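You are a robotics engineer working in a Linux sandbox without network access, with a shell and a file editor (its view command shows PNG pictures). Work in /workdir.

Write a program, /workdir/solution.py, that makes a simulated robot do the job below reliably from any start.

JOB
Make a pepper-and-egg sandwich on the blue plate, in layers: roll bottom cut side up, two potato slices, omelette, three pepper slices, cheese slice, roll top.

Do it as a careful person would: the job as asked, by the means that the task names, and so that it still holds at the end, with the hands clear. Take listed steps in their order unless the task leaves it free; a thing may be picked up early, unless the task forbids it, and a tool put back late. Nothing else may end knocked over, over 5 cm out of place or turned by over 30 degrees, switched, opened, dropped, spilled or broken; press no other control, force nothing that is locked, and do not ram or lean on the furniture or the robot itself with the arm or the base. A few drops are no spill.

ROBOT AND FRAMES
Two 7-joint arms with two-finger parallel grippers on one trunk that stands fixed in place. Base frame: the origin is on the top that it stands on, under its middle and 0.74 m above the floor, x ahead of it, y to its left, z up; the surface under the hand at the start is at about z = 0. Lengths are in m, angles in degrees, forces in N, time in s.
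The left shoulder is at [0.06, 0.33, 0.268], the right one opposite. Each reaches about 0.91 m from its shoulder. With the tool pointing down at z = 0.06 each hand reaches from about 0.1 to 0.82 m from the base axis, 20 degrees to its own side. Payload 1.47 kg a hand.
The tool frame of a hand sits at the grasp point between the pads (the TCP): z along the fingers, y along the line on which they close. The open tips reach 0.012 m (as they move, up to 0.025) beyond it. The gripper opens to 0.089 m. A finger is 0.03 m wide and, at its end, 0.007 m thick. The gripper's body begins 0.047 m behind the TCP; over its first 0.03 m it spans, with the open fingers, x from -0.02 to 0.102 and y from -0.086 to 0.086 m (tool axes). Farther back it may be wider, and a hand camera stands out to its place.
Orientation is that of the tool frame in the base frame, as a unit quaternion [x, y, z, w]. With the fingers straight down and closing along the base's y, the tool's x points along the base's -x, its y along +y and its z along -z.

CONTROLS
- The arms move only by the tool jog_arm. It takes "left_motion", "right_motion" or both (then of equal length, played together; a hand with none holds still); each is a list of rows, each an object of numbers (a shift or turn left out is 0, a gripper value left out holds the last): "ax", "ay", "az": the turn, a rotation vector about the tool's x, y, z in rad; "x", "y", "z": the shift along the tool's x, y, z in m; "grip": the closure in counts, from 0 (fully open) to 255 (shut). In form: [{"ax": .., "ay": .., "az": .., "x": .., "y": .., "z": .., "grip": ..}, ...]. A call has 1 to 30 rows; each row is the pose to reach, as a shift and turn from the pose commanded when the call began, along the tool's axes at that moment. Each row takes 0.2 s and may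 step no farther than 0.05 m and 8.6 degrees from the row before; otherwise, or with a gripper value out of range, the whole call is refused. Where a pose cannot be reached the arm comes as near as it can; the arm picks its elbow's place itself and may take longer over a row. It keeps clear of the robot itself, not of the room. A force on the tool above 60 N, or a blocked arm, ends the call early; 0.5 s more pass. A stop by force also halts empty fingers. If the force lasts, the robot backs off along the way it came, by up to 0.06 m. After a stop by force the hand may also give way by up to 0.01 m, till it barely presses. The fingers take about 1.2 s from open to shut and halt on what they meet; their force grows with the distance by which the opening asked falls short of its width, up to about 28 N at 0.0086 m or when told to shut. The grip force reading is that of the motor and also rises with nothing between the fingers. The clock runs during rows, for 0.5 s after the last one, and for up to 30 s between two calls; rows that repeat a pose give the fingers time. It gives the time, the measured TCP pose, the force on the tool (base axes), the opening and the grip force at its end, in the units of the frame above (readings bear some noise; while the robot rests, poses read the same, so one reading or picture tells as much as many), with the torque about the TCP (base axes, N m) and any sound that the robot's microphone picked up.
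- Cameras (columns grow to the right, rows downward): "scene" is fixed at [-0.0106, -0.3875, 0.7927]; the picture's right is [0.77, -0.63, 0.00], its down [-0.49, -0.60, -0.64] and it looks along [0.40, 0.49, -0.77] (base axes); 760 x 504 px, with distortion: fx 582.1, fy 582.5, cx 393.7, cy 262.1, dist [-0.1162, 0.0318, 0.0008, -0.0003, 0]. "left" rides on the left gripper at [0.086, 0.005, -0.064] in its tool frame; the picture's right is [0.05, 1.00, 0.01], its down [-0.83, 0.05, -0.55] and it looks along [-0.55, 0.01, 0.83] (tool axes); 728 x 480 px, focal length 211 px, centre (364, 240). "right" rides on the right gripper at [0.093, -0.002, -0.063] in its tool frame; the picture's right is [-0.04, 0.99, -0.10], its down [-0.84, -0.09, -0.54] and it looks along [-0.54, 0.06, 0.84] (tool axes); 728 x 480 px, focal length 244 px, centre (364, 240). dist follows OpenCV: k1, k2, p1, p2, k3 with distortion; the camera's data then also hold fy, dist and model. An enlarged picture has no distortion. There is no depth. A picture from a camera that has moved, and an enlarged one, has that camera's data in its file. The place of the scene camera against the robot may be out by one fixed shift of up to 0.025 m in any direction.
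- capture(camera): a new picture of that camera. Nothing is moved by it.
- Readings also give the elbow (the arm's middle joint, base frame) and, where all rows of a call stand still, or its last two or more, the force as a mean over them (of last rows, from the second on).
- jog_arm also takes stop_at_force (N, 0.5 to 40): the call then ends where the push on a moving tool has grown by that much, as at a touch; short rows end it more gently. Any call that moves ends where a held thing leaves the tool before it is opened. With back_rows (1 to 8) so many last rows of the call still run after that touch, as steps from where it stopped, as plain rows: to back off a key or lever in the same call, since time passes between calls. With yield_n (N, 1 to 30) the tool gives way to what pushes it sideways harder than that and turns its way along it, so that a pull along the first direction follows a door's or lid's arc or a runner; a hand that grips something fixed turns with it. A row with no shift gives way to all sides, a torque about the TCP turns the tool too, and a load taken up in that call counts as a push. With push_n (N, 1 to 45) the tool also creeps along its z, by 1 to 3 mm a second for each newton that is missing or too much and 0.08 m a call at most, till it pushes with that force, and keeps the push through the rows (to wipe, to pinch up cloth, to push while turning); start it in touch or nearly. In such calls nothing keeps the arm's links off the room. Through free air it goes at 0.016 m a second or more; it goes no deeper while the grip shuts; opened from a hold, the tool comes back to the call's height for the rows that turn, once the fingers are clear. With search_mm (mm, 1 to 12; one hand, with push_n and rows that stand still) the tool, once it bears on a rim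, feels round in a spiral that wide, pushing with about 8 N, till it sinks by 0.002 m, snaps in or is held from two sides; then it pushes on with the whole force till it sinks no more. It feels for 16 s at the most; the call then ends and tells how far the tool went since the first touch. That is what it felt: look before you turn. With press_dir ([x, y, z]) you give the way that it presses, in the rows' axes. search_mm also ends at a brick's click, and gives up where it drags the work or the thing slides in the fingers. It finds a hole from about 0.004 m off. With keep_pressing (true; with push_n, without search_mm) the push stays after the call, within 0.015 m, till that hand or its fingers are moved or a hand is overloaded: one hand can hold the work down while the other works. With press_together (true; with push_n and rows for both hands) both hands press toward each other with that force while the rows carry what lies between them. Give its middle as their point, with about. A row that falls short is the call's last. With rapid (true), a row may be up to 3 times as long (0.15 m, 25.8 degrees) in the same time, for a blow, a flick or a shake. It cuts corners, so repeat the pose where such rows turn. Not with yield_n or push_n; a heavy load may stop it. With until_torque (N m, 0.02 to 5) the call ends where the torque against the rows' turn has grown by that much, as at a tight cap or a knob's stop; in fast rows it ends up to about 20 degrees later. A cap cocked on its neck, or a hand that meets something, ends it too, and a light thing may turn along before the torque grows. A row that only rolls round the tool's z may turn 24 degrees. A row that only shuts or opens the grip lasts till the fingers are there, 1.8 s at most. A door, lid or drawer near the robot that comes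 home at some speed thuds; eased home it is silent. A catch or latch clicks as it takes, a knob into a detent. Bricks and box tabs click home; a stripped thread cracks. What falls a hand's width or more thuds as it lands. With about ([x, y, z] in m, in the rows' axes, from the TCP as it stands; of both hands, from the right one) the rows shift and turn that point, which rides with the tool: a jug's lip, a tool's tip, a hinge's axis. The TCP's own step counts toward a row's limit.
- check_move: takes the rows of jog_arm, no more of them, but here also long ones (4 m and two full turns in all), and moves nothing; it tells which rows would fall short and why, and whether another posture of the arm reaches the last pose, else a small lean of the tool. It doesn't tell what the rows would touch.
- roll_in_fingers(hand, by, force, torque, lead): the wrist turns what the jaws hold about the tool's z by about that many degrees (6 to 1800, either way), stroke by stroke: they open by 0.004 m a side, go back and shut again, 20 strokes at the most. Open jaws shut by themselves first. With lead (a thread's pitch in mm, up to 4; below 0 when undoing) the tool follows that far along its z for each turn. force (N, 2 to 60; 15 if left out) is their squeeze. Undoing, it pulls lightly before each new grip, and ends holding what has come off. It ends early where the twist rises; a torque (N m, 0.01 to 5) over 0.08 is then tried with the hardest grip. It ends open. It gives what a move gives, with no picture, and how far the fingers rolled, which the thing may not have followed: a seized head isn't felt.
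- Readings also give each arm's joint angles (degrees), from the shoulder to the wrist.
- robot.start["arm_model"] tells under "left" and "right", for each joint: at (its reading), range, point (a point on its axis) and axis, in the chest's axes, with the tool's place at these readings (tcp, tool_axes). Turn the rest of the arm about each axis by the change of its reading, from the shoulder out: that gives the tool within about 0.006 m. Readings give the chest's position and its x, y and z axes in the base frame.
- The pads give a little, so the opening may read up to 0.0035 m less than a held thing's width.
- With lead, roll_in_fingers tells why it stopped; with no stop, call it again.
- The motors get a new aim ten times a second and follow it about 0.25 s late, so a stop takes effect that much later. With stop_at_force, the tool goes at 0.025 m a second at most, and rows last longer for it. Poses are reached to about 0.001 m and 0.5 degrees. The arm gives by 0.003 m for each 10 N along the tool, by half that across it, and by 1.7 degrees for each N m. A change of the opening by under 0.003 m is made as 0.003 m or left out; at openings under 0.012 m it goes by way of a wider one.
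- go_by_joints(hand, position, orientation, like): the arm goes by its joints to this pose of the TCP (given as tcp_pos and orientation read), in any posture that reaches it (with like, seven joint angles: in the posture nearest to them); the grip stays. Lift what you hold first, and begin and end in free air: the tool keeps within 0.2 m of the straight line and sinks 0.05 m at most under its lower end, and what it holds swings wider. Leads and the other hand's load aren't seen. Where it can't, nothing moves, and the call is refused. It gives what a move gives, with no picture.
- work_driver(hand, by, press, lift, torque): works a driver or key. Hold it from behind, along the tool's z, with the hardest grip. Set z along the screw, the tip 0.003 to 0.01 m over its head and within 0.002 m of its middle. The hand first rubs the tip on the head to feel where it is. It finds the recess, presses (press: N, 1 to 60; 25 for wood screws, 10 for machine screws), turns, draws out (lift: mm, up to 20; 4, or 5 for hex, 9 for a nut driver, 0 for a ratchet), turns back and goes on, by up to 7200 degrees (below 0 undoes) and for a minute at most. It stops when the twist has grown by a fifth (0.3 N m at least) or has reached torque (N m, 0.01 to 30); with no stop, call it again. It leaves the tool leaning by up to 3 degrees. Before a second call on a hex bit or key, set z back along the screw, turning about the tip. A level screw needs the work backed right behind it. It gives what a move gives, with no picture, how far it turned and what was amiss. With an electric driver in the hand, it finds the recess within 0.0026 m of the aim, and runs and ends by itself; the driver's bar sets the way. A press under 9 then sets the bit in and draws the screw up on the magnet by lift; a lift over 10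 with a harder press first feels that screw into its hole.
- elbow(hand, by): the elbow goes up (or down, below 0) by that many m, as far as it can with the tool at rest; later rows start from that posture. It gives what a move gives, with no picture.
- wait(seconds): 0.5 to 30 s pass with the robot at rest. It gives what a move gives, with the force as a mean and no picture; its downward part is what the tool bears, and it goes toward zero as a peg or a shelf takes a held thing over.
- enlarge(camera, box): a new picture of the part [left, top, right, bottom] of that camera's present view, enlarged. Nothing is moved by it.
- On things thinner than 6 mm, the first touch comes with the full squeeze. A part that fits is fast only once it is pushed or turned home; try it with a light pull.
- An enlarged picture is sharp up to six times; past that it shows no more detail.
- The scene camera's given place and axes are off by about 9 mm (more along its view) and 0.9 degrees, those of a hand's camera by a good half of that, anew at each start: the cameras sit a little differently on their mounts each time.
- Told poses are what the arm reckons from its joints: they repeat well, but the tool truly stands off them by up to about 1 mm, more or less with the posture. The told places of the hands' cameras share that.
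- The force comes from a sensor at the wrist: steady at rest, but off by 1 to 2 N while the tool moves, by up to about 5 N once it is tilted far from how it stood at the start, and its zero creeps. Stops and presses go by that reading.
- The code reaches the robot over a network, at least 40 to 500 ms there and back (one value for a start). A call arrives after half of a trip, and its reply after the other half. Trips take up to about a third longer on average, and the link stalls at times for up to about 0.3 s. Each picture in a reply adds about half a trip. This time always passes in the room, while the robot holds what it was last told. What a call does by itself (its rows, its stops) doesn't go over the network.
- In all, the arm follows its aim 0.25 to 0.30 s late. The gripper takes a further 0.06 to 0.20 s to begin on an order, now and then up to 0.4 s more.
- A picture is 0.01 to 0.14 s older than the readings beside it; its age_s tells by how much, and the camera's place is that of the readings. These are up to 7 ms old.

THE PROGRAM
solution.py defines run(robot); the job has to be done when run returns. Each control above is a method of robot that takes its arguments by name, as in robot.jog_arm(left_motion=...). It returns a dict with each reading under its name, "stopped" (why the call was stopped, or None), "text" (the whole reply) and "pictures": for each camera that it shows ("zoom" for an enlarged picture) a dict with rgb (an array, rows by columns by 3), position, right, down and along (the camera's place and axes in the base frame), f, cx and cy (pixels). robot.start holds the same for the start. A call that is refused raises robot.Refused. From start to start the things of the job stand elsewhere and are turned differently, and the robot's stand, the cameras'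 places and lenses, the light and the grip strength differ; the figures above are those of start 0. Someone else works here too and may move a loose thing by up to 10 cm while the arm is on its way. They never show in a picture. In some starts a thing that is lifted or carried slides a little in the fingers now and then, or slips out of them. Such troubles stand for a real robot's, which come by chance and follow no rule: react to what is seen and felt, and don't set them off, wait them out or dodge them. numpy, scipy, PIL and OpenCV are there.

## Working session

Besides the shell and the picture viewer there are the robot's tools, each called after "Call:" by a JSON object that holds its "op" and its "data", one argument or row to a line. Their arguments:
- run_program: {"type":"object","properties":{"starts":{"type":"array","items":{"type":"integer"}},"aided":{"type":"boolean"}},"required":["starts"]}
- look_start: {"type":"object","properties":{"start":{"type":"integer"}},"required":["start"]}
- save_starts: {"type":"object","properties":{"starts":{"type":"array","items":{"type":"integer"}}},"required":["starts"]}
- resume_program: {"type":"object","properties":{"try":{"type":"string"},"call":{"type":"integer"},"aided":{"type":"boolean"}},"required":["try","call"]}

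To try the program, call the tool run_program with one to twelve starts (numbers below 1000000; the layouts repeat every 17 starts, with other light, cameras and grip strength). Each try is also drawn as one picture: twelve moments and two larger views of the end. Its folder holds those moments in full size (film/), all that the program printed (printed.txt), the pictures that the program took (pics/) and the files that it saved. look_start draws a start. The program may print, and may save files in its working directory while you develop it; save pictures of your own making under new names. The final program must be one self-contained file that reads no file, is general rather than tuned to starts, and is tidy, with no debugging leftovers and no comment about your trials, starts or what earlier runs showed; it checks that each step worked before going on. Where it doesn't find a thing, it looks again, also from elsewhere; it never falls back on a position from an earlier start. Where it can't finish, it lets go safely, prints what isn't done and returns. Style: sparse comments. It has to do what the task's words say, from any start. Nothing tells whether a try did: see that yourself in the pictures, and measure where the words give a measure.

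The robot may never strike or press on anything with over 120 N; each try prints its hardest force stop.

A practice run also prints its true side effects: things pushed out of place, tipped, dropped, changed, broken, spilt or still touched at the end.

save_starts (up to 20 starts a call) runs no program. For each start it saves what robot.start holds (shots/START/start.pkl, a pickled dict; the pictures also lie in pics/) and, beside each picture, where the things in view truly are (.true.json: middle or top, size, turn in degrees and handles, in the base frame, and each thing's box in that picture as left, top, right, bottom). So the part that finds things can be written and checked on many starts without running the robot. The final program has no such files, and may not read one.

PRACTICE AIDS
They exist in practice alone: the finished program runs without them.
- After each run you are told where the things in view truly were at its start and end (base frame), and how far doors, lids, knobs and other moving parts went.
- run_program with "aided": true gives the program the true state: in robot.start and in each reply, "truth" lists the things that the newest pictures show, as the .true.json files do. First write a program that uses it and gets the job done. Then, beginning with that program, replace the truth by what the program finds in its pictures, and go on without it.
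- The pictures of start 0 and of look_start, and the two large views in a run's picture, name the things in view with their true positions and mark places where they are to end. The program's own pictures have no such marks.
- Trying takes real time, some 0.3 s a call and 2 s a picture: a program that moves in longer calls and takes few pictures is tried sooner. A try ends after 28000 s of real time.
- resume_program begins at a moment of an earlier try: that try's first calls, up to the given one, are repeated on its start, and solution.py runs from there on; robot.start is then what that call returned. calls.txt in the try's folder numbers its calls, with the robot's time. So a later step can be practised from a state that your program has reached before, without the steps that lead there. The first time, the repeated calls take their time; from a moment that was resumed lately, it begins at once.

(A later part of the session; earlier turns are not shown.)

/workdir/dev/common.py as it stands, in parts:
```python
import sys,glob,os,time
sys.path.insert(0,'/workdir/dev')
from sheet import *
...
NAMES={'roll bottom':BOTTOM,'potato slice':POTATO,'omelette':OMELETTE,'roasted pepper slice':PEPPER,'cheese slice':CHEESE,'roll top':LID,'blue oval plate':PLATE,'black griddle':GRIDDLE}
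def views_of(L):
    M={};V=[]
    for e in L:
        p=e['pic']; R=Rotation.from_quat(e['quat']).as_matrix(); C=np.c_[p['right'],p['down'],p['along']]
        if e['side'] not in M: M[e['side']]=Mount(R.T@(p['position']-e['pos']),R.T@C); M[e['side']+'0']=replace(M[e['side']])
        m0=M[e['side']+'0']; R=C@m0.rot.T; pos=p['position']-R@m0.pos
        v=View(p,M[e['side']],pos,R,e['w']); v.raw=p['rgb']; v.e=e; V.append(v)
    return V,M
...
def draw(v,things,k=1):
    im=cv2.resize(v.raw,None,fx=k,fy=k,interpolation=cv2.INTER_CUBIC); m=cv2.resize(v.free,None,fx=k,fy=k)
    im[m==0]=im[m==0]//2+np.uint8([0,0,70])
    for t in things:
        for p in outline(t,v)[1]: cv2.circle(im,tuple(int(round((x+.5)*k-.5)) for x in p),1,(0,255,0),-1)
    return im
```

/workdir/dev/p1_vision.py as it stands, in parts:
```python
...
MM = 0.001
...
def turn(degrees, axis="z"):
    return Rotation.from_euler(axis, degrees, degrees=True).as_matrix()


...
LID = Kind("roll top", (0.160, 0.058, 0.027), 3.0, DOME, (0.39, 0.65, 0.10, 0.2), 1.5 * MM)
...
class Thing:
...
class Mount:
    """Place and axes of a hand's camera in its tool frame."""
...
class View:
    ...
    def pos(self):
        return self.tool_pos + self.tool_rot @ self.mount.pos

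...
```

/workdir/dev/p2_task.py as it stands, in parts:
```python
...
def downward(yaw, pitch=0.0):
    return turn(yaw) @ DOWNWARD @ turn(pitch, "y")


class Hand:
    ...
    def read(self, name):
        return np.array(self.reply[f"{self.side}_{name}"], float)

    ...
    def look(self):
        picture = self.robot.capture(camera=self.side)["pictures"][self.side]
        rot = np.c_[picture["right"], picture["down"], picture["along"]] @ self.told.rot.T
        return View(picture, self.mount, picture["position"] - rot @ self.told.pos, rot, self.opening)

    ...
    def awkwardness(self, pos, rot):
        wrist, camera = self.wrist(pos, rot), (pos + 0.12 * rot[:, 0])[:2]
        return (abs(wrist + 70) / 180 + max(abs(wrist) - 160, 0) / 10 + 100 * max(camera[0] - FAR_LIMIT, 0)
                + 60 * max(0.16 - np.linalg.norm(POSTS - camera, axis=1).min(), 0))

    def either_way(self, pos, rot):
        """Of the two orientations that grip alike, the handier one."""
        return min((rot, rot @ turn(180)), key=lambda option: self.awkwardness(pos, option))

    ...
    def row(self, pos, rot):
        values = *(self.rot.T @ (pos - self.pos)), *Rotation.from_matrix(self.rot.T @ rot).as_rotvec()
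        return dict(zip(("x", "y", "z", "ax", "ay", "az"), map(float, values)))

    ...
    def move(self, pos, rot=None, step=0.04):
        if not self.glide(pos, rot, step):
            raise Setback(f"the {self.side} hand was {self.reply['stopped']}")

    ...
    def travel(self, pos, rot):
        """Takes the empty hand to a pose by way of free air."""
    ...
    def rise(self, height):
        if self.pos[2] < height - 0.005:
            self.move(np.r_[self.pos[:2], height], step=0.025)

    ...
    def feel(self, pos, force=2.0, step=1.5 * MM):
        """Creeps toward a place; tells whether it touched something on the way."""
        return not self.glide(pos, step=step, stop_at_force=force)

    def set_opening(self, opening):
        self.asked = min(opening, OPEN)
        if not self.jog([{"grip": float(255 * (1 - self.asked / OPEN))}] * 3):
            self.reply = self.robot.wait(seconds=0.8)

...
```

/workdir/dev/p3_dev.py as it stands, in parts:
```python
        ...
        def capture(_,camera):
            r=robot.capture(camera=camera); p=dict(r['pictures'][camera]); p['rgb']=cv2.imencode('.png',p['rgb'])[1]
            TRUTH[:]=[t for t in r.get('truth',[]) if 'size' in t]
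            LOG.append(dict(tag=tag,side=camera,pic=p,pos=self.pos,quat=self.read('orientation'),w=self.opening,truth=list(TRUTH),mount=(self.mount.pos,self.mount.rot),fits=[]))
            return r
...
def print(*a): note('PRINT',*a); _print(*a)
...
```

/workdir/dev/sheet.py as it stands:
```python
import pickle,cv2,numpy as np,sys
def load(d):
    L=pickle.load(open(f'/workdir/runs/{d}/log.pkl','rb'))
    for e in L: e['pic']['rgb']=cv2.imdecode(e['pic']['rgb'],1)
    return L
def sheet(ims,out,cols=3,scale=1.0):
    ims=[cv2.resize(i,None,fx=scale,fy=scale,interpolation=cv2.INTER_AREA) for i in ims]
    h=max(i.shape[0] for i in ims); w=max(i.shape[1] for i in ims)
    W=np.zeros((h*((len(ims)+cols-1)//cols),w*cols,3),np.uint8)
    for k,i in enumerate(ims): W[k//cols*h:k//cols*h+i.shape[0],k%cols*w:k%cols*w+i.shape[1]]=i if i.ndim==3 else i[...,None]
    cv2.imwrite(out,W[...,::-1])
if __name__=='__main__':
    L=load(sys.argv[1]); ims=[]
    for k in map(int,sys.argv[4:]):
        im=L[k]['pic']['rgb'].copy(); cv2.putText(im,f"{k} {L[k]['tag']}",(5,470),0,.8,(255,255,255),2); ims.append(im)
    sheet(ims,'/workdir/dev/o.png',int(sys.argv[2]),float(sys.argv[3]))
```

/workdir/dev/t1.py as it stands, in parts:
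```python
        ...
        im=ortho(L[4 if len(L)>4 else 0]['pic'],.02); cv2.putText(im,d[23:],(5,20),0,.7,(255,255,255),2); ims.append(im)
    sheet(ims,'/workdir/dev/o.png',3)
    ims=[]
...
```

Call:
{"op": "resume_program", "data": {
  "try": "007_start10",
  "call": 154
}}

```text
start 10: the program ran to its end; ended at 357 s after 35 calls; force stops 0; side effects: sub pepper is still touched; picture: runs/012_start10/film.png
truly, at the start (base frame, m): roll bottom middle [0.49, 0.315, 0.011], turned 37.0 degrees; potato slice middle [0.441, -0.333, 0.013], turned -48.0 degrees; potato slice middle [0.51, -0.335, 0.013], turned -142.0 degrees; omelette middle [0.352, -0.291, 0.015], turned 119.0 degrees; roasted pepper slice middle [0.39, -0.217, 0.011], turned -117.0 degrees; roasted pepper slice middle [0.451, -0.228, 0.011], turned -94.0 degrees; roasted pepper slice middle [0.51, -0.233, 0.011], turned -50.0 degrees; cheese slice middle [0.29, 0.18, 0.029], turned 0.0 degrees; roll top middle [0.227, -0.001, 0.013], turned 102.0 degrees; blue oval plate middle [0.374, -0.043, 0.011], turned -71.0 degrees; cheddar block middle [0.29, 0.183, 0.015], turned 160.0 degrees; beech cutting board middle [0.394, -0.045, -0.003], turned -85.0 degrees; black griddle middle [0.421, -0.277, 0.01], turned 101.0 degrees
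truly, at the end (base frame, m): roll bottom middle [0.375, -0.047, 0.016], turned 110.0 degrees; omelette middle [0.374, -0.046, 0.044], turned 110.0 degrees; roasted pepper slice middle [0.39, -0.217, 0.011], turned -118.0 degrees; cheese slice middle [0.29, 0.18, 0.029], turned 0.0 degrees; roll top middle [0.227, -0.001, 0.013], turned 102.0 degrees; blue oval plate middle [0.374, -0.043, 0.011], turned -71.0 degrees; black griddle middle [0.421, -0.277, 0.01], turned 101.0 degrees; beech cutting board middle [0.394, -0.045, -0.003], turned -85.0 degrees; cheddar block middle [0.29, 0.183, 0.015], turned 160.0 degrees
15.5:17.7/4.3  15.0:17.7/7.5  14.5:17.7/7.0  15.0:17.7/7.1  15.5:17.7/6.1  16.0:17.7/4.2  15.5:17.7/5.0  
14.5:17.7/7.7  15.5:17.7/4.2  
13.8:16.9/9.2  15.5:17.2/4.7  
13.1:16.9/9.2  15.5:17.2/3.6  
12.4:16.4/9.7  15.5:17.2/2.3  
11.7:15.1/11.9  15.5:16.4/1.1  
11:14.8/12.4  15.5:16.1/1.5  
10.3:14.3/13.0  15.5:16.1/0.0
```

```bash
cd /workdir && grep -E " (9[89]|10[0-8])\.[0-9] s" runs/007_start10/calls.txt; cat > solution.py <<'EOF'
def run(robot):
    def so(w,n=3,q=False):
        r=robot.jog_arm(left_motion=[{'grip':255*(1-w/88.7)}]*n)
        if not q or r['stopped']: print(f"{w}:{r['left_gripper_width']*1000:.1f}/{r['left_gripper_force']}",'STOP' if r['stopped'] else '',end=' ')
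        return r
    print(robot.start['time'],robot.start['left_gripper_width'])
    for w in (52,51,50,49,48,47,46,45,44,43):
        r=so(w); r=so(w,6); so(66,q=True); print()
    for w in (50,49,48,47,46,45,44,43,42,41,40): so(w)
    so(66); so(49)
EOF
```

```text
37 98.9 s jog_arm
38 99.9 s jog_arm
39 101.5 s jog_arm
40 103.3 s jog_arm
41 104.6 s wait
42 106.2 s jog_arm
43 107.7 s jog_arm
```

Call:
{"op": "resume_program", "data": {
  "try": "007_start10",
  "call": 38
}}

```text
start 10: the program ran to its end; ended at 173 s after 43 calls; force stops 0; side effects: sub roll bottom broken; sub roll bottom is still touched; picture: runs/013_start10/film.png
truly, at the start (base frame, m): roll bottom middle [0.49, 0.315, 0.011], turned 37.0 degrees; potato slice middle [0.441, -0.333, 0.013], turned -48.0 degrees; potato slice middle [0.51, -0.335, 0.013], turned -142.0 degrees; omelette middle [0.352, -0.291, 0.015], turned 119.0 degrees; roasted pepper slice middle [0.39, -0.217, 0.011], turned -117.0 degrees; roasted pepper slice middle [0.451, -0.228, 0.011], turned -94.0 degrees; roasted pepper slice middle [0.51, -0.233, 0.011], turned -50.0 degrees; cheese slice middle [0.29, 0.18, 0.029], turned 0.0 degrees; roll top middle [0.227, -0.001, 0.013], turned 102.0 degrees; blue oval plate middle [0.374, -0.043, 0.011], turned -71.0 degrees; cheddar block middle [0.29, 0.183, 0.015], turned 160.0 degrees; beech cutting board middle [0.394, -0.045, -0.003], turned -85.0 degrees; black griddle middle [0.421, -0.277, 0.01], turned 101.0 degrees
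truly, at the end (base frame, m): roll bottom middle [0.491, 0.318, 0.01], turned 36.0 degrees; potato slice middle [0.441, -0.333, 0.013], turned -48.0 degrees; potato slice middle [0.51, -0.335, 0.013], turned -142.0 degrees; omelette middle [0.352, -0.291, 0.015], turned 119.0 degrees; roasted pepper slice middle [0.39, -0.217, 0.011], turned -117.0 degrees; roasted pepper slice middle [0.451, -0.228, 0.011], turned -94.0 degrees; roasted pepper slice middle [0.51, -0.233, 0.011], turned -50.0 degrees; cheese slice middle [0.29, 0.18, 0.029], turned 0.0 degrees; roll top middle [0.227, -0.001, 0.013], turned 102.0 degrees; blue oval plate middle [0.374, -0.043, 0.011], turned -71.0 degrees; cheddar block middle [0.29, 0.183, 0.015], turned 160.0 degrees; napkin middle [0.23, -0.624, 0.008], its own corners [[0.275, -0.591, -0.008], [0.331, -0.661, -0.008], [0.235, -0.692, -0.008], [0.137, -0.508, -0.008]], 33% lying open; beech cutting board middle [0.394, -0.045, -0.003], turned -85.0 degrees; black griddle middle [0.421, -0.278, 0.01], turned 101.0 degrees
99.9 0.0741
52:52.5/1.4  52:52.8/1.1  
51:52.0/1.6  51:52.0/1.3  
50:50.7/1.8  50:50.7/1.4  
49:49.7/2.2  49:49.9/2.2  
48:48.9/0.0  48:51.5/8.6 STOP 
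47:48.1/1.9  47:48.1/1.6  
46:46.8/2.6  46:46.8/2.3  
45:46.0/2.5  45:46.0/2.4  
44:45.2/2.8  44:45.2/3.5  
43:44.7/3.6  43:44.7/3.9  
50:50.7/0.9  49:52.0/8.8 STOP 48:48.1/1.4  47:48.1/2.1  46:50.4/7.1 STOP 45:45.5/1.6  44:45.5/2.4  43:49.9/8.6 STOP 42:43.7/3.6  41:42.9/4.9  40:42.9/4.6  66:66.0/0.0  49:49.7/0.6
```

```bash
cd /workdir && cat > solution.py <<'EOF'
import cv2,numpy as np
def run(robot):
    ims=[]
    def so(w,n=3,q=False):
        r=robot.jog_arm(left_motion=[{'grip':255*(1-w/88.7)}]*n)
        if not q or r['stopped']: print(f"{w}:{r['left_gripper_width']*1000:.1f}/{r['left_gripper_force']}",'STOP' if r['stopped'] else '',end=' ')
        return r
    def cap(tag):
        r=robot.capture(camera='left'); im=r['pictures']['left']['rgb'][100:400,214:514].copy(); cv2.putText(im,tag,(5,290),0,.7,(255,255,255),2); ims.append(im)
        return [t for t in r['truth'] if t['name']=='roll bottom']
    print(cap('start'))
    for w in (52,51,50,49,48,47,46,45,44,43):
        r=so(w); r=so(w,6)
        if w in(52,49,43): cap(f'at {w}')
        so(66,q=True)
        if w not in (52,50): t=cap(f'after {w}')
    print(t)
    cv2.imwrite('m.png',np.vstack([np.hstack(ims[i:i+4]) for i in (0,4,8)])[...,::-1])
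EOF
```

```text
(no output)
```

Call:
{"op": "resume_program", "data": {
  "try": "007_start10",
  "call": 38,
  "aided": true
}}

```text
start 10: the program ran to its end; ended at 155 s after 42 calls; force stops 0; side effects: the hand isn't clear of sub roll bottom; picture: runs/014_start10/film.png
truly, at the start (base frame, m): roll bottom middle [0.49, 0.315, 0.011], turned 37.0 degrees; potato slice middle [0.441, -0.333, 0.013], turned -48.0 degrees; potato slice middle [0.51, -0.335, 0.013], turned -142.0 degrees; omelette middle [0.352, -0.291, 0.015], turned 119.0 degrees; roasted pepper slice middle [0.39, -0.217, 0.011], turned -117.0 degrees; roasted pepper slice middle [0.451, -0.228, 0.011], turned -94.0 degrees; roasted pepper slice middle [0.51, -0.233, 0.011], turned -50.0 degrees; cheese slice middle [0.29, 0.18, 0.029], turned 0.0 degrees; roll top middle [0.227, -0.001, 0.013], turned 102.0 degrees; blue oval plate middle [0.374, -0.043, 0.011], turned -71.0 degrees; cheddar block middle [0.29, 0.183, 0.015], turned 160.0 degrees; beech cutting board middle [0.394, -0.045, -0.003], turned -85.0 degrees; black griddle middle [0.421, -0.277, 0.01], turned 101.0 degrees
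truly, at the end (base frame, m): roll bottom middle [0.492, 0.317, 0.01], turned 36.0 degrees; potato slice middle [0.441, -0.333, 0.013], turned -48.0 degrees; potato slice middle [0.51, -0.335, 0.013], turned -142.0 degrees; omelette middle [0.352, -0.291, 0.015], turned 119.0 degrees; roasted pepper slice middle [0.39, -0.217, 0.011], turned -117.0 degrees; roasted pepper slice middle [0.451, -0.228, 0.011], turned -94.0 degrees; roasted pepper slice middle [0.51, -0.233, 0.011], turned -50.0 degrees; cheese slice middle [0.29, 0.18, 0.029], turned 0.0 degrees; roll top middle [0.227, -0.001, 0.013], turned 102.0 degrees; blue oval plate middle [0.374, -0.043, 0.011], turned -71.0 degrees; cheddar block middle [0.29, 0.183, 0.015], turned 160.0 degrees; napkin middle [0.23, -0.624, 0.008], its own corners [[0.275, -0.591, -0.008], [0.331, -0.661, -0.008], [0.235, -0.692, -0.008], [0.137, -0.508, -0.008]], 33% lying open; beech cutting board middle [0.394, -0.045, -0.003], turned -85.0 degrees; black griddle middle [0.421, -0.278, 0.01], turned 101.0 degrees
[{'name': 'roll bottom', 'centre': [0.49, 0.315, 0.011], 'size': [0.16, 0.058, 0.017], 'yaw': 37.0, 'tilt': 15, 'foot_top_z': [-0.015, 0.036]}]
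52:52.5/1.0  52:52.8/1.0  51:52.0/1.8  51:51.5/1.2  50:51.2/1.7  50:51.2/1.5  49:49.9/2.3  49:49.9/1.6  48:48.9/2.6  48:49.1/2.7  47:48.4/3.4  47:48.4/3.4  46:47.6/4.6  46:48.1/3.8  45:47.6/3.7  45:47.6/4.6  44:46.3/4.8  44:46.3/4.9  43:45.2/5.3  43:45.2/5.4  [{'name': 'roll bottom', 'centre': [0.492, 0.317, 0.01], 'size': [0.16, 0.058, 0.017], 'yaw': 36.0, 'tilt': 14, 'foot_top_z': [-0.015, 0.035]}]
```

View /workdir/runs/014_start10/m.png

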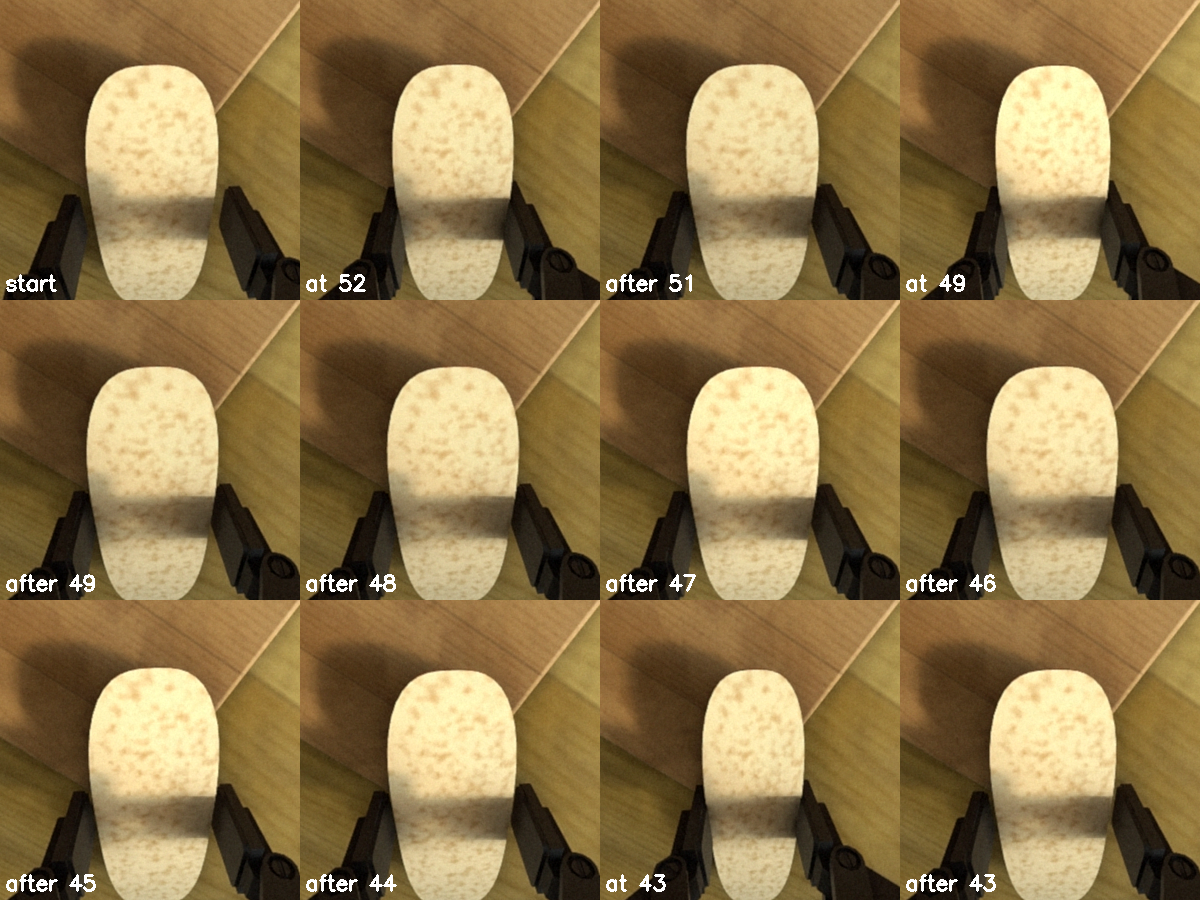

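```bash
cd /workdir && cut -c1-150 runs/007_start14/notes.txt | grep -v carry | awk '/^update/{n++} n<=1 || !/^    b/' | head -60
```

```text
update [0, 1, 2, 3, 4, 5, 6, 7]
    b0.96  pepper slice [318.2 -194.9 11.8] y99 t0 s[62.9 18.9] ERR [-0.8 3.1 -0.2] y1 t0
    b0.94  roll bottom [435.0 238.5 11.2] y145 t1 s[159.0 58.1] ERR [-1.0 -0.5 -0.8] y-0 t1
    b0.94  pepper slice [365.9 -188.7 11.5] y112 t0 s[64.1 18.7] ERR [-1.1 2.3 -0.5] y0 t0
    b0.91  blue plate [282.9 22.9 10.9] y79 t0 s[226.9 139.4] ERR [-0.1 0.9 -1.1] y1 t0
    b0.91  pepper slice [417.5 -153.8 11.8] y105 t0 s[63.4 19.0] ERR [-0.5 1.2 -0.2] y0 t0
    b0.90  cheese slice [228.8 207.3 28.6] y113 t0 s[124.6 49.9] ERR [-0.2 0.3 -1.4] y-0 t0
    b0.86  potato slice [342.7 -287.4 12.0] y59 t0 s[65.1 46.8] ERR [-0.3 2.6 -1.0] y-1 t0
    b0.83  potato slice [409.9 -309.3 12.2] y157 t0 s[65.4 46.2] ERR [-0.1 2.7 -0.8] y-1 t0
    b0.82  omelette [252.4 -255.4 13.9] y90 t0 s[137.8 54.3] ERR [-0.6 0.6 -1.1] y1 t0
    b0.79  roll top [316.3 229.6 16.5] y99 t2 s[158.5 57.0] ERR [-0.7 -0.4 -0.5] y1 t2
    b0.70  griddle [330.9 -239.5 7.7] y97 t0 s[248.3 246.1] ERR [8.9 3.5 -2.3] y0 t0
  #8 approach b0.95 roll bottom [436.2 238.8 9.8] y145 t1 s[157.4 57.4] ERR [0.2 -0.2 -2.2] y-0 t1
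  feel True left [-0.1 -0.6 5.4] t107.0 [436.1 238.2 22.1] w72.0/71.4 g0.1 Fz0.4
  pinch 57.4 True t112.0 [436.2 238.2 26.8] w54.0/53.3 g2.6 Fz0.7 left [ 29   9 -14 146   4  25 -24]
  #9 place b0.92 roll bottom [282.2 24.3 55.7] y79 t2 s[157.4 57.4] ERR [0.2 1.3 -6.3] y-0 t2
  feel False left [0.7 -0.7 0.4] t124.4 [284.0 21.4 31.4] w54.0/53.3 g2.0 Fz0.7
  #10 check b0.96 roll bottom [283.1 22.2 14.7] y79 t0 s[157.6 57.6] ERR [0.1 0.2 -2.3] y-0 t0
  #11 approach b0.81 potato slice [342.6 -289.1 10.6] y61 t0 s[64.6 46.6] ERR [-0.4 0.9 -2.4] y1 t0
  feel True left [0.3 -0.5 5.6] t153.5 [342.9 -289.6 25.9] w72.0/71.8 g0.1 Fz0.7
  pinch 57.8 True t156.8 [343.0 -289.6 30.6] w58.3/55.8 g5.4 Fz0.1 right [-15  -9  26 166  10  22  -9]
  #12 place b0.76 potato slice [277.4 -11.7 55.3] y128 t0 s[64.6 46.6] ERR [-0.6 -0.7 -4.7] y1 t0
  feel True left [-0.2 0.3 1.6] t168.8 [276.2 -9.5 48.1] w58.3/55.8 g6.0 Fz0.7
  #13 check b0.71 potato slice [275.6 -9.2 29.0] y128 t1 s[64.7 46.6] ERR [-0.4 -0.2 -2.0] y-0 t1
  #14 approach b0.62 potato slice [410.3 -310.9 10.8] y154 t0 s[65.5 47.1] ERR [0.3 1.1 -2.2] y-4 t0
  feel True left [-0.2 0.5 5.4] t192.1 [410.2 -310.3 28.6] w60.7/61.1 g0.4 Fz0.5
  pinch 47.1 True t198.7 [410.1 -310.4 32.7] w46.0/43.8 g4.7 Fz0.4 right [   8    2   -5  154    0   24 -151]
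  #15 place b0.62 potato slice [288.8 53.6 60.4] y80 t0 s[65.5 47.1] ERR [-0.2 -0.4 -4.6] y-2 t0
  feel True left [-0.3 0.0 2.3] t211.5 [290.4 58.4 50.7] w46.0/43.8 g4.3 Fz0.0
  #16 check b0.64 potato slice [288.8 56.6 27.8] y80 t1 s[65.4 47.0] ERR [-1.2 -0.4 -3.2] y-2 t1
  #17 approach b0.87 omelette [252.8 -257.8 12.7] y90 t0 s[136.9 54.5] ERR [-0.2 -1.8 -2.3] y1 t0
  feel True left [0.4 0.2 14.3] t247.9 [253.2 -257.6 35.6] w68.8/68.5 g0.3 Fz0.4
update [18, 19, 20]
PRINT Trying again: the omelette has something in the fingers' way.
  #21 approach b0.89 omelette [252.7 -259.0 14.0] y89 t0 s[135.7 54.6] ERR [-0.3 -3.0 -1.0] y0 t0
  feel True left [0.3 -0.3 13.2] t284.5 [253.0 -259.3 35.8] w68.8/68.6 g0.4 Fz0.6
  pinch 54.6 True t287.8 [252.9 -259.2 40.2] w55.2/52.6 g5.6 Fz-0.1 left [ 82  42 -12  89  11  50 -25]
  #22 place b0.83 omelette [283.3 23.0 59.5] y79 t1 s[135.7 54.6] ERR [0.3 -1.0 -4.5] y0 t1
  feel True left [-0.0 0.0 1.7] t299.5 [282.2 21.8 69.6] w55.2/52.6 g5.0 Fz0.1
  #23 check b0.83 omelette [282.7 23.1 42.4] y79 t0 s[135.7 54.7] ERR [-0.3 -0.9 -2.6] y1 t0
  #24 approach b0.94 pepper slice [318.6 -196.0 10.3] y98 t0 s[62.2 18.8] ERR [-0.4 2.0 -1.7] y-0 t0
  feel True left [0.2 0.3 4.8] t330.5 [318.8 -195.7 32.4] w32.9/32.8 g0.1 Fz0.4
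  pinch 18.8 True t333.9 [318.7 -195.9 33.4] w18.7/16.8 g4.0 Fz0.1 right [ 10  -9  19 165   7  23 -76]
  #25 place b0.88 pepper slice [280.2 22.3 72.9] y-11 t0 s[62.1 18.8] ERR [-0.8 1.3 -5.1] y0 t0
  feel True left [-0.2 -0.0 1.1] t347.6 [285.6 22.0 77.8] w18.7/16.8 g3.8 Fz0.4
  #26 check b0.92 pepper slice [283.7 23.3 53.8] y-11 t0 s[62.1 18.7] ERR [-0.3 1.3 -3.2] y-0 t0
  #27 approach b0.96 pepper slice [366.5 -190.0 9.9] y112 t0 s[63.5 18.6] ERR [-0.5 1.0 -2.1] y0 t0
  feel True left [0.1 0.4 5.3] t372.3 [366.6 -189.6 32.5] w32.4/32.6 g0.1 Fz0.8
  pinch 18.6 True t375.6 [366.7 -189.6 33.5] w18.4/16.6 g4.3 Fz0.1 right [ 15   0   9 156   0  24 -87]
  #28 place b0.85 pepper slice [274.4 -15.2 83.4] y-12 t1 s[63.5 18.6] ERR [-0.6 1.8 -3.6] y-1 t1
  feel True left [-0.3 0.0 2.8] t390.1 [277.2 -17.3 77.8] w18.4/16.6 g4.5 Fz0.4
  #29 check b0.87 pepper slice [275.5 -16.2 53.8] y-11 t0 s[63.4 18.5] ERR [-0.5 1.8 -3.2] y-1 t0
  #30 approach b0.91 pepper slice [418.2 -154.6 10.2] y105 t0 s[63.0 18.8] ERR [0.2 0.4 -1.8] y0 t0
  feel True left [0.2 0.0 13.8] t413.3 [418.4 -154.6 41.3] w32.4/32.8 g0.0 Fz0.4
update [31, 32, 33]
PRINT Trying again: the pepper slice has something in the fingers' way.
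  #34 approach b0.91 pepper slice [417.5 -152.4 13.2] y105 t0 s[61.6 18.3] ERR [-0.5 2.6 1.2] y0 t0
  feel True left [0.4 0.1 10.7] t447.3 [417.9 -152.3 41.3] w32.4/32.3 g0.0 Fz0.2
update [35, 36, 37]
PRINT Trying again: the pepper slice has something in the fingers' way.
```

```bash
cd /workdir && cat > dev/show.py <<'EOF'
import sys; sys.path.insert(0,'/workdir/dev')
from common import *
L=load(sys.argv[1]); V,M=views_of(L); ims=[]
K={k.name:k for k in NAMES.values()}
for k in map(int,sys.argv[4:]):
    v=V[k]; e=L[k]; v.mount=Mount(*e['mount'])
    im=draw(v,[Thing(K[n],p,r,s) for n,p,r,s in e['fits'] if n in K]) if 'raw' not in os.environ else v.raw.copy()
    if 'gamma' in os.environ: im=(255*(im/255.)**0.55).astype(np.uint8)
    cv2.putText(im,f"{k} {e['tag']}",(5,470),0,.8,(255,255,255),2); ims.append(im)
sheet(ims,'/workdir/dev/o.png',int(sys.argv[2]),float(sys.argv[3]))
EOF
gamma=1 python3 dev/show.py 007_start14 2 0.9 17 30 31 33
```

```text
(no output)
```

View /workdir/dev/o.png

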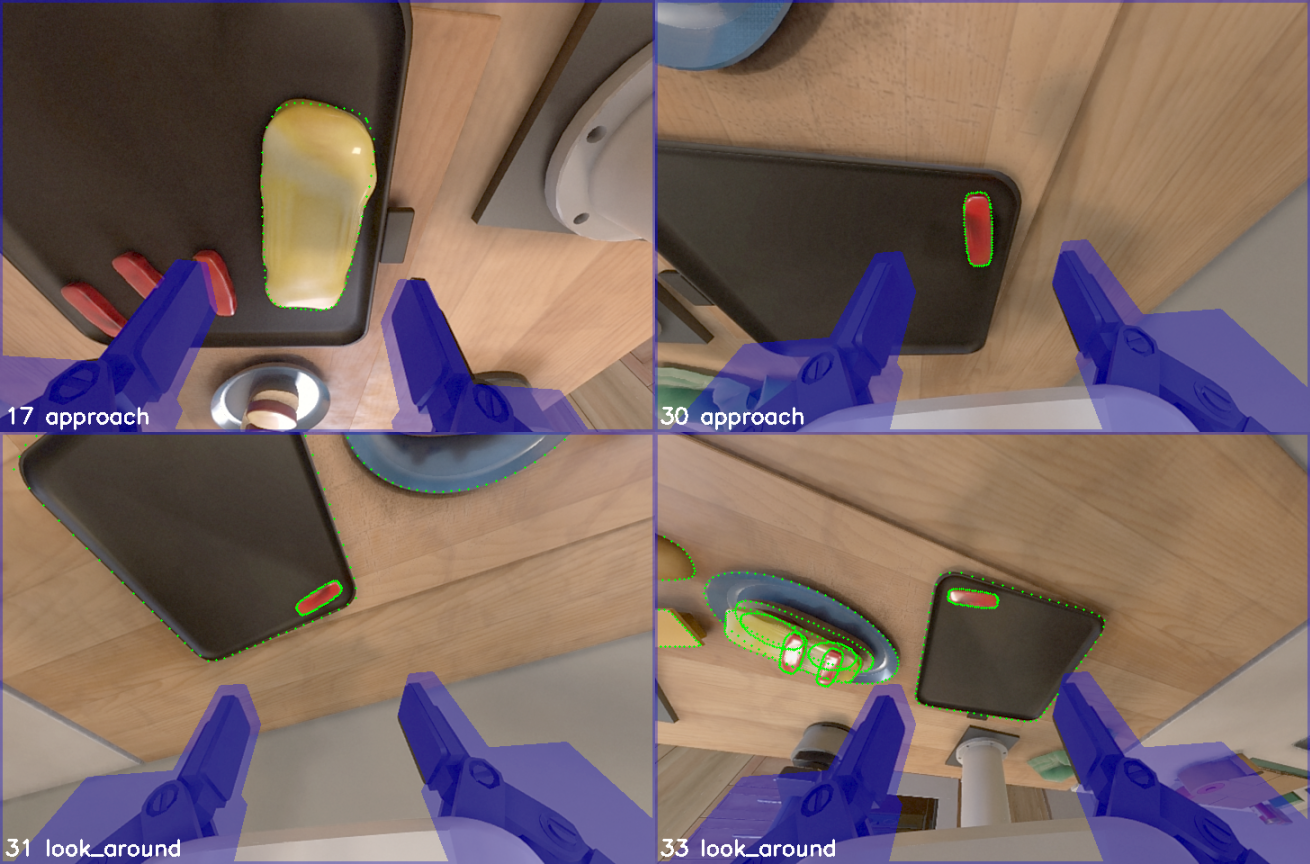

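```bash
cd /workdir && grep -E " (41[0-9])\.[0-9] s" runs/007_start14/calls.txt | head -5; grep -E " (38[5-9]|39[0-3])\.[0-9] s" runs/007_start0/calls.txt
cat > dev/x1.py <<'EOF'

def run(robot):
    h=Hand(robot,'right'); h.rise(0.1); h.look()
    h.move([0.36,-0.25,0.2]); h.look()
    g=[t for t in TRUTH if t['name']=='black griddle'][0]; print(g)
    R=turn(g['yaw']); c=np.array(g['centre']); s=g['size']
    h.set_opening(0.0)
    for ax,sg in ((1,1),(1,-1),(0,1),(0,-1)):
        d=R[:,ax]*sg
        if d[1]>0.5: continue
        e=c+d*s[ax]/2 + (R[:,1-ax]*-0.05*np.sign(R[1,1-ax]) if ax==1 else 0)
        rot=h.either_way(e,downward(np.degrees(np.arctan2(d[1],d[0]))+90))
        out=[]
        try:
            h.travel(np.r_[e[:2]-d[:2]*0.02,0.06],rot)
            for off in ((-24,-21,-19,-17,-15,-13,-11,-9,-5,3,5,7,9) if d[0]>-0.5 else ()):
                p=e+d*off*MM; h.move(np.r_[p[:2],0.046],rot); h.feel(np.r_[p[:2],0.029]); out.append(f"{(h.pos-e)@d*1000:.1f}:{h.pos[2]*1000-24.6:.1f}"); h.move(np.r_[p[:2],0.046],rot)
        except Setback as x: print(x)
        print(d.round(1),*out)
EOF
cat dev/p1_vision.py dev/p2_task.py dev/p3_dev.py dev/x1.py > solution.py
```

```text
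173 410.0 s jog_arm
174 411.6 s jog_arm
175 413.3 s jog_arm
176 414.7 s jog_arm
177 417.2 s jog_arm
201 385.9 s jog_arm
202 387.7 s jog_arm
203 387.7 s capture
204 392.2 s jog_arm
```

Call:
{"op": "resume_program", "data": {
  "try": "007_start14",
  "call": 176,
  "aided": true
}}

```text
start 14: the program ran to its end; ended at 590 s after 93 calls; force stops 0; side effects: none; picture: runs/015_start14/film.png
truly, at the start (base frame, m): roll bottom middle [0.436, 0.239, 0.012], turned -35.0 degrees; potato slice middle [0.343, -0.29, 0.013], turned -120.0 degrees; potato slice middle [0.41, -0.312, 0.013], turned -22.0 degrees; omelette middle [0.253, -0.256, 0.015], turned 89.0 degrees; roasted pepper slice middle [0.319, -0.198, 0.012], turned -82.0 degrees; roasted pepper slice middle [0.367, -0.191, 0.012], turned 112.0 degrees; roasted pepper slice middle [0.418, -0.155, 0.012], turned 105.0 degrees; cheese slice middle [0.229, 0.207, 0.03], turned 113.0 degrees; roll top middle [0.317, 0.23, 0.017], turned 98.0 degrees; blue oval plate middle [0.283, 0.022, 0.012], turned -102.0 degrees; black griddle middle [0.322, -0.243, 0.01], turned 97.0 degrees; cheddar block middle [0.224, 0.208, 0.015], turned 107.0 degrees; beech cutting board middle [0.312, -0.016, -0.002], turned -88.0 degrees
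truly, at the end (base frame, m): roll bottom middle [0.284, 0.022, 0.017], turned -101.0 degrees; omelette middle [0.283, 0.024, 0.045], turned 78.0 degrees; roasted pepper slice middle [0.284, 0.022, 0.057], turned 169.0 degrees; roasted pepper slice middle [0.276, -0.018, 0.057], turned -10.0 degrees; roasted pepper slice middle [0.418, -0.156, 0.012], turned 105.0 degrees; cheese slice middle [0.229, 0.207, 0.03], turned 113.0 degrees; roll top middle [0.317, 0.23, 0.017], turned 98.0 degrees; blue oval plate middle [0.283, 0.022, 0.012], turned -102.0 degrees; black griddle middle [0.322, -0.243, 0.01], turned 97.0 degrees; napkin middle [0.135, -0.587, 0.009], its own corners [[0.182, -0.557, -0.007], [0.234, -0.629, -0.007], [0.136, -0.656, -0.007], [0.048, -0.467, -0.007]], 33% lying open; beech cutting board middle [0.312, -0.016, -0.002], turned -88.0 degrees
{'name': 'black griddle', 'centre': [0.322, -0.243, 0.01], 'size': [0.251, 0.265, 0.013], 'yaw': 97.0, 'tilt': 0, 'foot_top_z': [0.004, 0.017]}
the right hand does not reach [ 0.216 -0.306  0.06 ]
[-1.  -0.1  0. ]
[ 1.   0.1 -0. ] -23.9:7.3 -20.9:7.5 -18.6:7.2 -16.9:7.2 -14.7:8.6 -13.4:8.4 -11.4:8.5 -9.0:14.9 -4.3:16.1 2.6:16.3 4.5:16.2 8.1:8.4 8.6:8.4
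[ 0.1 -1.  -0. ] -23.7:7.4 -21.1:7.4 -18.9:7.4 -16.9:8.6 -15.0:8.8 -13.0:8.6 -11.7:12.1 -8.7:16.3 -5.2:16.8 2.3:16.4 4.5:16.6 6.7:15.6 8.8:8.5
```

```bash
cd /workdir && cat > dev/x1.py <<'EOF'

def run(robot):
    h=Hand(robot,'right'); print(h.read('joint angles'),h.pos,h.rot[:,0].round(2),robot.start['left_joint angles'])
    t=Thing(LID,np.array([.1688,.2131,.0202]),turn(91),np.array(LID.size))
    import pickle
    L=pickle.load(open('/workdir/runs/007_start0/log.pkl','rb')) if 0 else None
    t.rot=np.array(ROT)
    print(t.rot.round(2))
    for name,R in (('tilt',t.rot),('flat',turn(91))):
      for a in (0,180):
        rot=R@downward(a)
        for z in (0.17,0.09,0.03):
            p=t.pos-rot[:,2]*(min(z,.085)-.02); p[2]=z
            r=robot.check_move(right_motion=[h.row(p,rot)])
            print(name,a,z,f'{h.awkwardness(p,rot):.1f}',r['text'][:260])
EOF
python3 - <<'EOF' >> dev/x1.py
import pickle
L=pickle.load(open('/workdir/runs/007_start0/log.pkl','rb'))
print('ROT=',[f for f in L[12]['fits'] if f[0]=='roll top'][0][2].tolist())
EOF
cat dev/p1_vision.py dev/p2_task.py dev/p3_dev.py dev/x1.py > solution.py
```

```text
(no output)
```

Call:
{"op": "resume_program", "data": {
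  "try": "007_start0",
  "call": 202
}}

```text
start 0: the program ran to its end; ended at 388 s after 13 calls; force stops 0; side effects: none; picture: runs/016_start0/film.png
truly, at the start (base frame, m): roll bottom middle [0.545, 0.188, 0.009], turned 91.0 degrees; potato slice middle [0.345, -0.279, 0.021], turned -19.0 degrees; potato slice middle [0.44, -0.273, 0.021], turned -7.0 degrees; omelette middle [0.261, -0.18, 0.023], turned 91.0 degrees; roasted pepper slice middle [0.33, -0.156, 0.02], turned -48.0 degrees; roasted pepper slice middle [0.376, -0.144, 0.02], turned 125.0 degrees; roasted pepper slice middle [0.446, -0.178, 0.02], turned -83.0 degrees; cheese slice middle [0.245, 0.243, 0.038], turned 107.0 degrees; roll top middle [0.169, 0.214, 0.019], turned 90.0 degrees; blue oval plate middle [0.312, 0.048, 0.02], turned -74.0 degrees; beech cutting board middle [0.34, 0.001, 0.006], turned -89.0 degrees; black griddle middle [0.339, -0.207, 0.018], turned 87.0 degrees; cheddar block middle [0.242, 0.247, 0.024], turned 97.0 degrees
truly, at the end (base frame, m): roll bottom middle [0.311, 0.048, 0.025], turned 105.0 degrees; potato slice middle [0.301, 0.083, 0.039], turned -27.0 degrees; potato slice middle [0.319, 0.017, 0.039], turned 81.0 degrees; omelette middle [0.31, 0.049, 0.052], turned 105.0 degrees; roasted pepper slice middle [0.31, 0.048, 0.064], turned 15.0 degrees; roasted pepper slice middle [0.32, 0.011, 0.064], turned -164.0 degrees; roasted pepper slice middle [0.299, 0.086, 0.064], turned 15.0 degrees; cheese slice middle [0.31, 0.048, 0.071], turned 105.0 degrees; roll top middle [0.168, 0.214, 0.019], turned 90.0 degrees; blue oval plate middle [0.312, 0.048, 0.02], turned -74.0 degrees; beech cutting board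 middle [0.34, 0.001, 0.006], turned -89.0 degrees; cheddar block middle [0.242, 0.247, 0.024], turned 98.0 degrees; black griddle middle [0.339, -0.207, 0.018], turned 87.0 degrees
[ 39.2   1.8  17.5 127.1  -0.9  51.1 -47.8] [0.3102 0.0481 0.159 ] [-0.26  0.97 -0.  ] [-5.0, -30.0, -27.2, 134.8, -14.0, 73.0, -94.6]
[[-0.01 -0.98 -0.17]
 [ 1.   -0.01 -0.01]
 [ 0.01 -0.17  0.98]]
tilt 0 0.17 2.3 right hand would fall short: row 1 (row 1: the arm would meet the other arm; short by 0.041 m and 30.0 degrees; no clear posture reaches the last pose from here; it does with the tool turned by [21.0, 22.0, 4.0] degrees about the base axes)
tilt 0 0.09 2.3 right hand would fall short: row 1 (row 1: the arm would meet the other arm; short by 0.025 m and 18.0 degrees; no clear posture reaches the last pose from here; it does with the tool turned by [-11.0, 10.0, -2.0] degrees about the base axes)
tilt 0 0.03 2.1 right hand would fall short: row 1 (row 1: the arm would meet the other arm; short by 0.027 m and 17.0 degrees; no clear posture reaches the last pose from here; it does with the tool turned by [-11.0, 10.0, -2.0] degrees about the base axes)
tilt 180 0.17 4.2 right hand would fall short: row 1 (row 1: the arm would meet the other arm; short by 0.025 m and 2.0 degrees; no clear posture reaches the last pose from here; it does with the tool turned by [21.0, 22.0, 4.0] degrees about the base axes)
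tilt 180 0.09 4.2 right hand would fall short: row 1 (row 1: the arm would meet the other arm; short by 0.025 m and 2.0 degrees; no clear posture reaches the last pose from here; it does with the tool turned by [0.0, 15.0, 0.0] degrees about the base axes)
tilt 180 0.03 3.6 right hand would fall short: row 1 (row 1: the arm would meet the other arm; short by 0.022 m and 2.0 degrees; no clear posture reaches the last pose from here; it does with the tool turned by [0.0, 15.0, 0.0] degrees about the base axes)
flat 0 0.17 2.1 right hand would fall short: row 1 (row 1: the arm would meet the other arm; short by 0.031 m and 24.0 degrees; no clear posture reaches the last pose from here; it does with the tool turned by [15.0, 0.0, 0.0] degrees about the base axes)
flat 0 0.09 2.1 every row is in reach
flat 0 0.03 2.1 every row is in reach
flat 180 0.17 3.5 right hand would fall short: row 1 (row 1: the arm would meet the other arm; short by 0.016 m and 1.0 degrees; no clear posture reaches the last pose from here; it does with the tool turned by [15.0, 0.0, 0.0] degrees about the base axes)
flat 180 0.09 3.5 every row is in reach
flat 180 0.03 3.5 every row is in reach
```

```bash
cd /workdir && tail -1 dev/x1.py > /tmp/rot.py; cat > dev/x1.py <<'EOF'

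def run(robot):
    h=Hand(robot,'right'); l=Hand(robot,'left')
    t=Thing(LID,np.array([.1688,.2131,.0202]),np.array(ROT),np.array(LID.size))
    def table():
      print('left',l.read('joint angles'))
      for name,R in (('tilt',t.rot),('flat',turn(91))):
        for a in (0,180):
          out=[]
          for lean in (0,10,20,30):
            rot=R@downward(a); rot=max((rot@turn(s*lean,'y') for s in (1,-1)),key=lambda r:r[1,2])
            s=''
            for z in (0.145,0.12,0.09,0.03):
              p=t.pos-rot[:,2]*.02; p[2]=z
              r=robot.check_move(right_motion=[h.row(p,rot)])
              s+='+' if 'in reach' in r['text'] else '-'
            out.append(f'{lean}:{s}')
          print(name,a,*out)
      return r
    r=table(); print({k:v for k,v in r.items() if k!='text'})
    l.reply=robot.elbow(hand='left',by=0.3); table()
    l.travel(np.array([0.2,0.68,0.3]),downward(150));l.reply=robot.elbow(hand='left',by=0.3); table(); l.look()
    l.travel(np.array([0.47,0.42,0.3]),downward(90)); l.reply=robot.elbow(hand='left',by=0.3);table()
EOF
cat dev/p1_vision.py dev/p2_task.py dev/p3_dev.py /tmp/rot.py dev/x1.py > solution.py
```

```text
(no output)
```

Call:
{"op": "resume_program", "data": {
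  "try": "007_start0",
  "call": 202
}}

```text
start 0: the program ran to its end; ended at 412 s after 265 calls; force stops 0; side effects: none; picture: runs/017_start0/film.png
truly, at the start (base frame, m): roll bottom middle [0.545, 0.188, 0.009], turned 91.0 degrees; potato slice middle [0.345, -0.279, 0.021], turned -19.0 degrees; potato slice middle [0.44, -0.273, 0.021], turned -7.0 degrees; omelette middle [0.261, -0.18, 0.023], turned 91.0 degrees; roasted pepper slice middle [0.33, -0.156, 0.02], turned -48.0 degrees; roasted pepper slice middle [0.376, -0.144, 0.02], turned 125.0 degrees; roasted pepper slice middle [0.446, -0.178, 0.02], turned -83.0 degrees; cheese slice middle [0.245, 0.243, 0.038], turned 107.0 degrees; roll top middle [0.169, 0.214, 0.019], turned 90.0 degrees; blue oval plate middle [0.312, 0.048, 0.02], turned -74.0 degrees; beech cutting board middle [0.34, 0.001, 0.006], turned -89.0 degrees; black griddle middle [0.339, -0.207, 0.018], turned 87.0 degrees; cheddar block middle [0.242, 0.247, 0.024], turned 97.0 degrees
truly, at the end (base frame, m): roll bottom middle [0.311, 0.048, 0.025], turned 105.0 degrees; omelette middle [0.31, 0.049, 0.052], turned 105.0 degrees; roasted pepper slice middle [0.31, 0.048, 0.064], turned 15.0 degrees; roasted pepper slice middle [0.32, 0.011, 0.064], turned -164.0 degrees; roasted pepper slice middle [0.299, 0.086, 0.064], turned 15.0 degrees; cheese slice middle [0.31, 0.048, 0.071], turned 105.0 degrees; roll top middle [0.168, 0.214, 0.019], turned 90.0 degrees; blue oval plate middle [0.312, 0.048, 0.02], turned -74.0 degrees; beech cutting board middle [0.34, 0.001, 0.006], turned -89.0 degrees; cheddar block middle [0.242, 0.247, 0.024], turned 98.0 degrees; black griddle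 middle [0.339, -0.207, 0.018], turned 87.0 degrees
left [ -5.  -30.  -27.2 134.8 -14.   73.  -94.6]
tilt 0 0:---- 10:++++ 20:++++ 30:++++
tilt 180 0:---- 10:-+++ 20:++++ 30:++++
flat 0 0:++++ 10:++++ 20:++++ 30:++++
flat 180 0:++++ 10:++++ 20:++++ 30:++++
{'stopped': None, 'every row is in reach': '', 'pictures': {}}
left [-15.4 -28.  -18.9 135.1  -9.3  71.9 -99. ]
tilt 0 0:---- 10:---+ 20:++++ 30:++++
tilt 180 0:---- 10:---+ 20:-+++ 30:--++
flat 0 0:--++ 10:++++ 20:++++ 30:++++
flat 180 0:---+ 10:++++ 20:++++ 30:++++
left [-48.6 -20.7 -16.6 124.7  -5.9  75.4 -92.6]
tilt 0 0:---- 10:--++ 20:++++ 30:++++
tilt 180 0:---- 10:--++ 20:--++ 30:--++
flat 0 0:---- 10:--++ 20:++++ 30:++++
flat 180 0:---- 10:--++ 20:--++ 30:--++
left [ -21.4  -11.7    8.4  117.6    1.5   74.1 -103.8]
tilt 0 0:---- 10:---+ 20:-+++ 30:++++
tilt 180 0:---- 10:---+ 20:--++ 30:--++
flat 0 0:---- 10:++++ 20:++++ 30:++++
flat 180 0:---- 10:-+++ 20:++++ 30:++++
```

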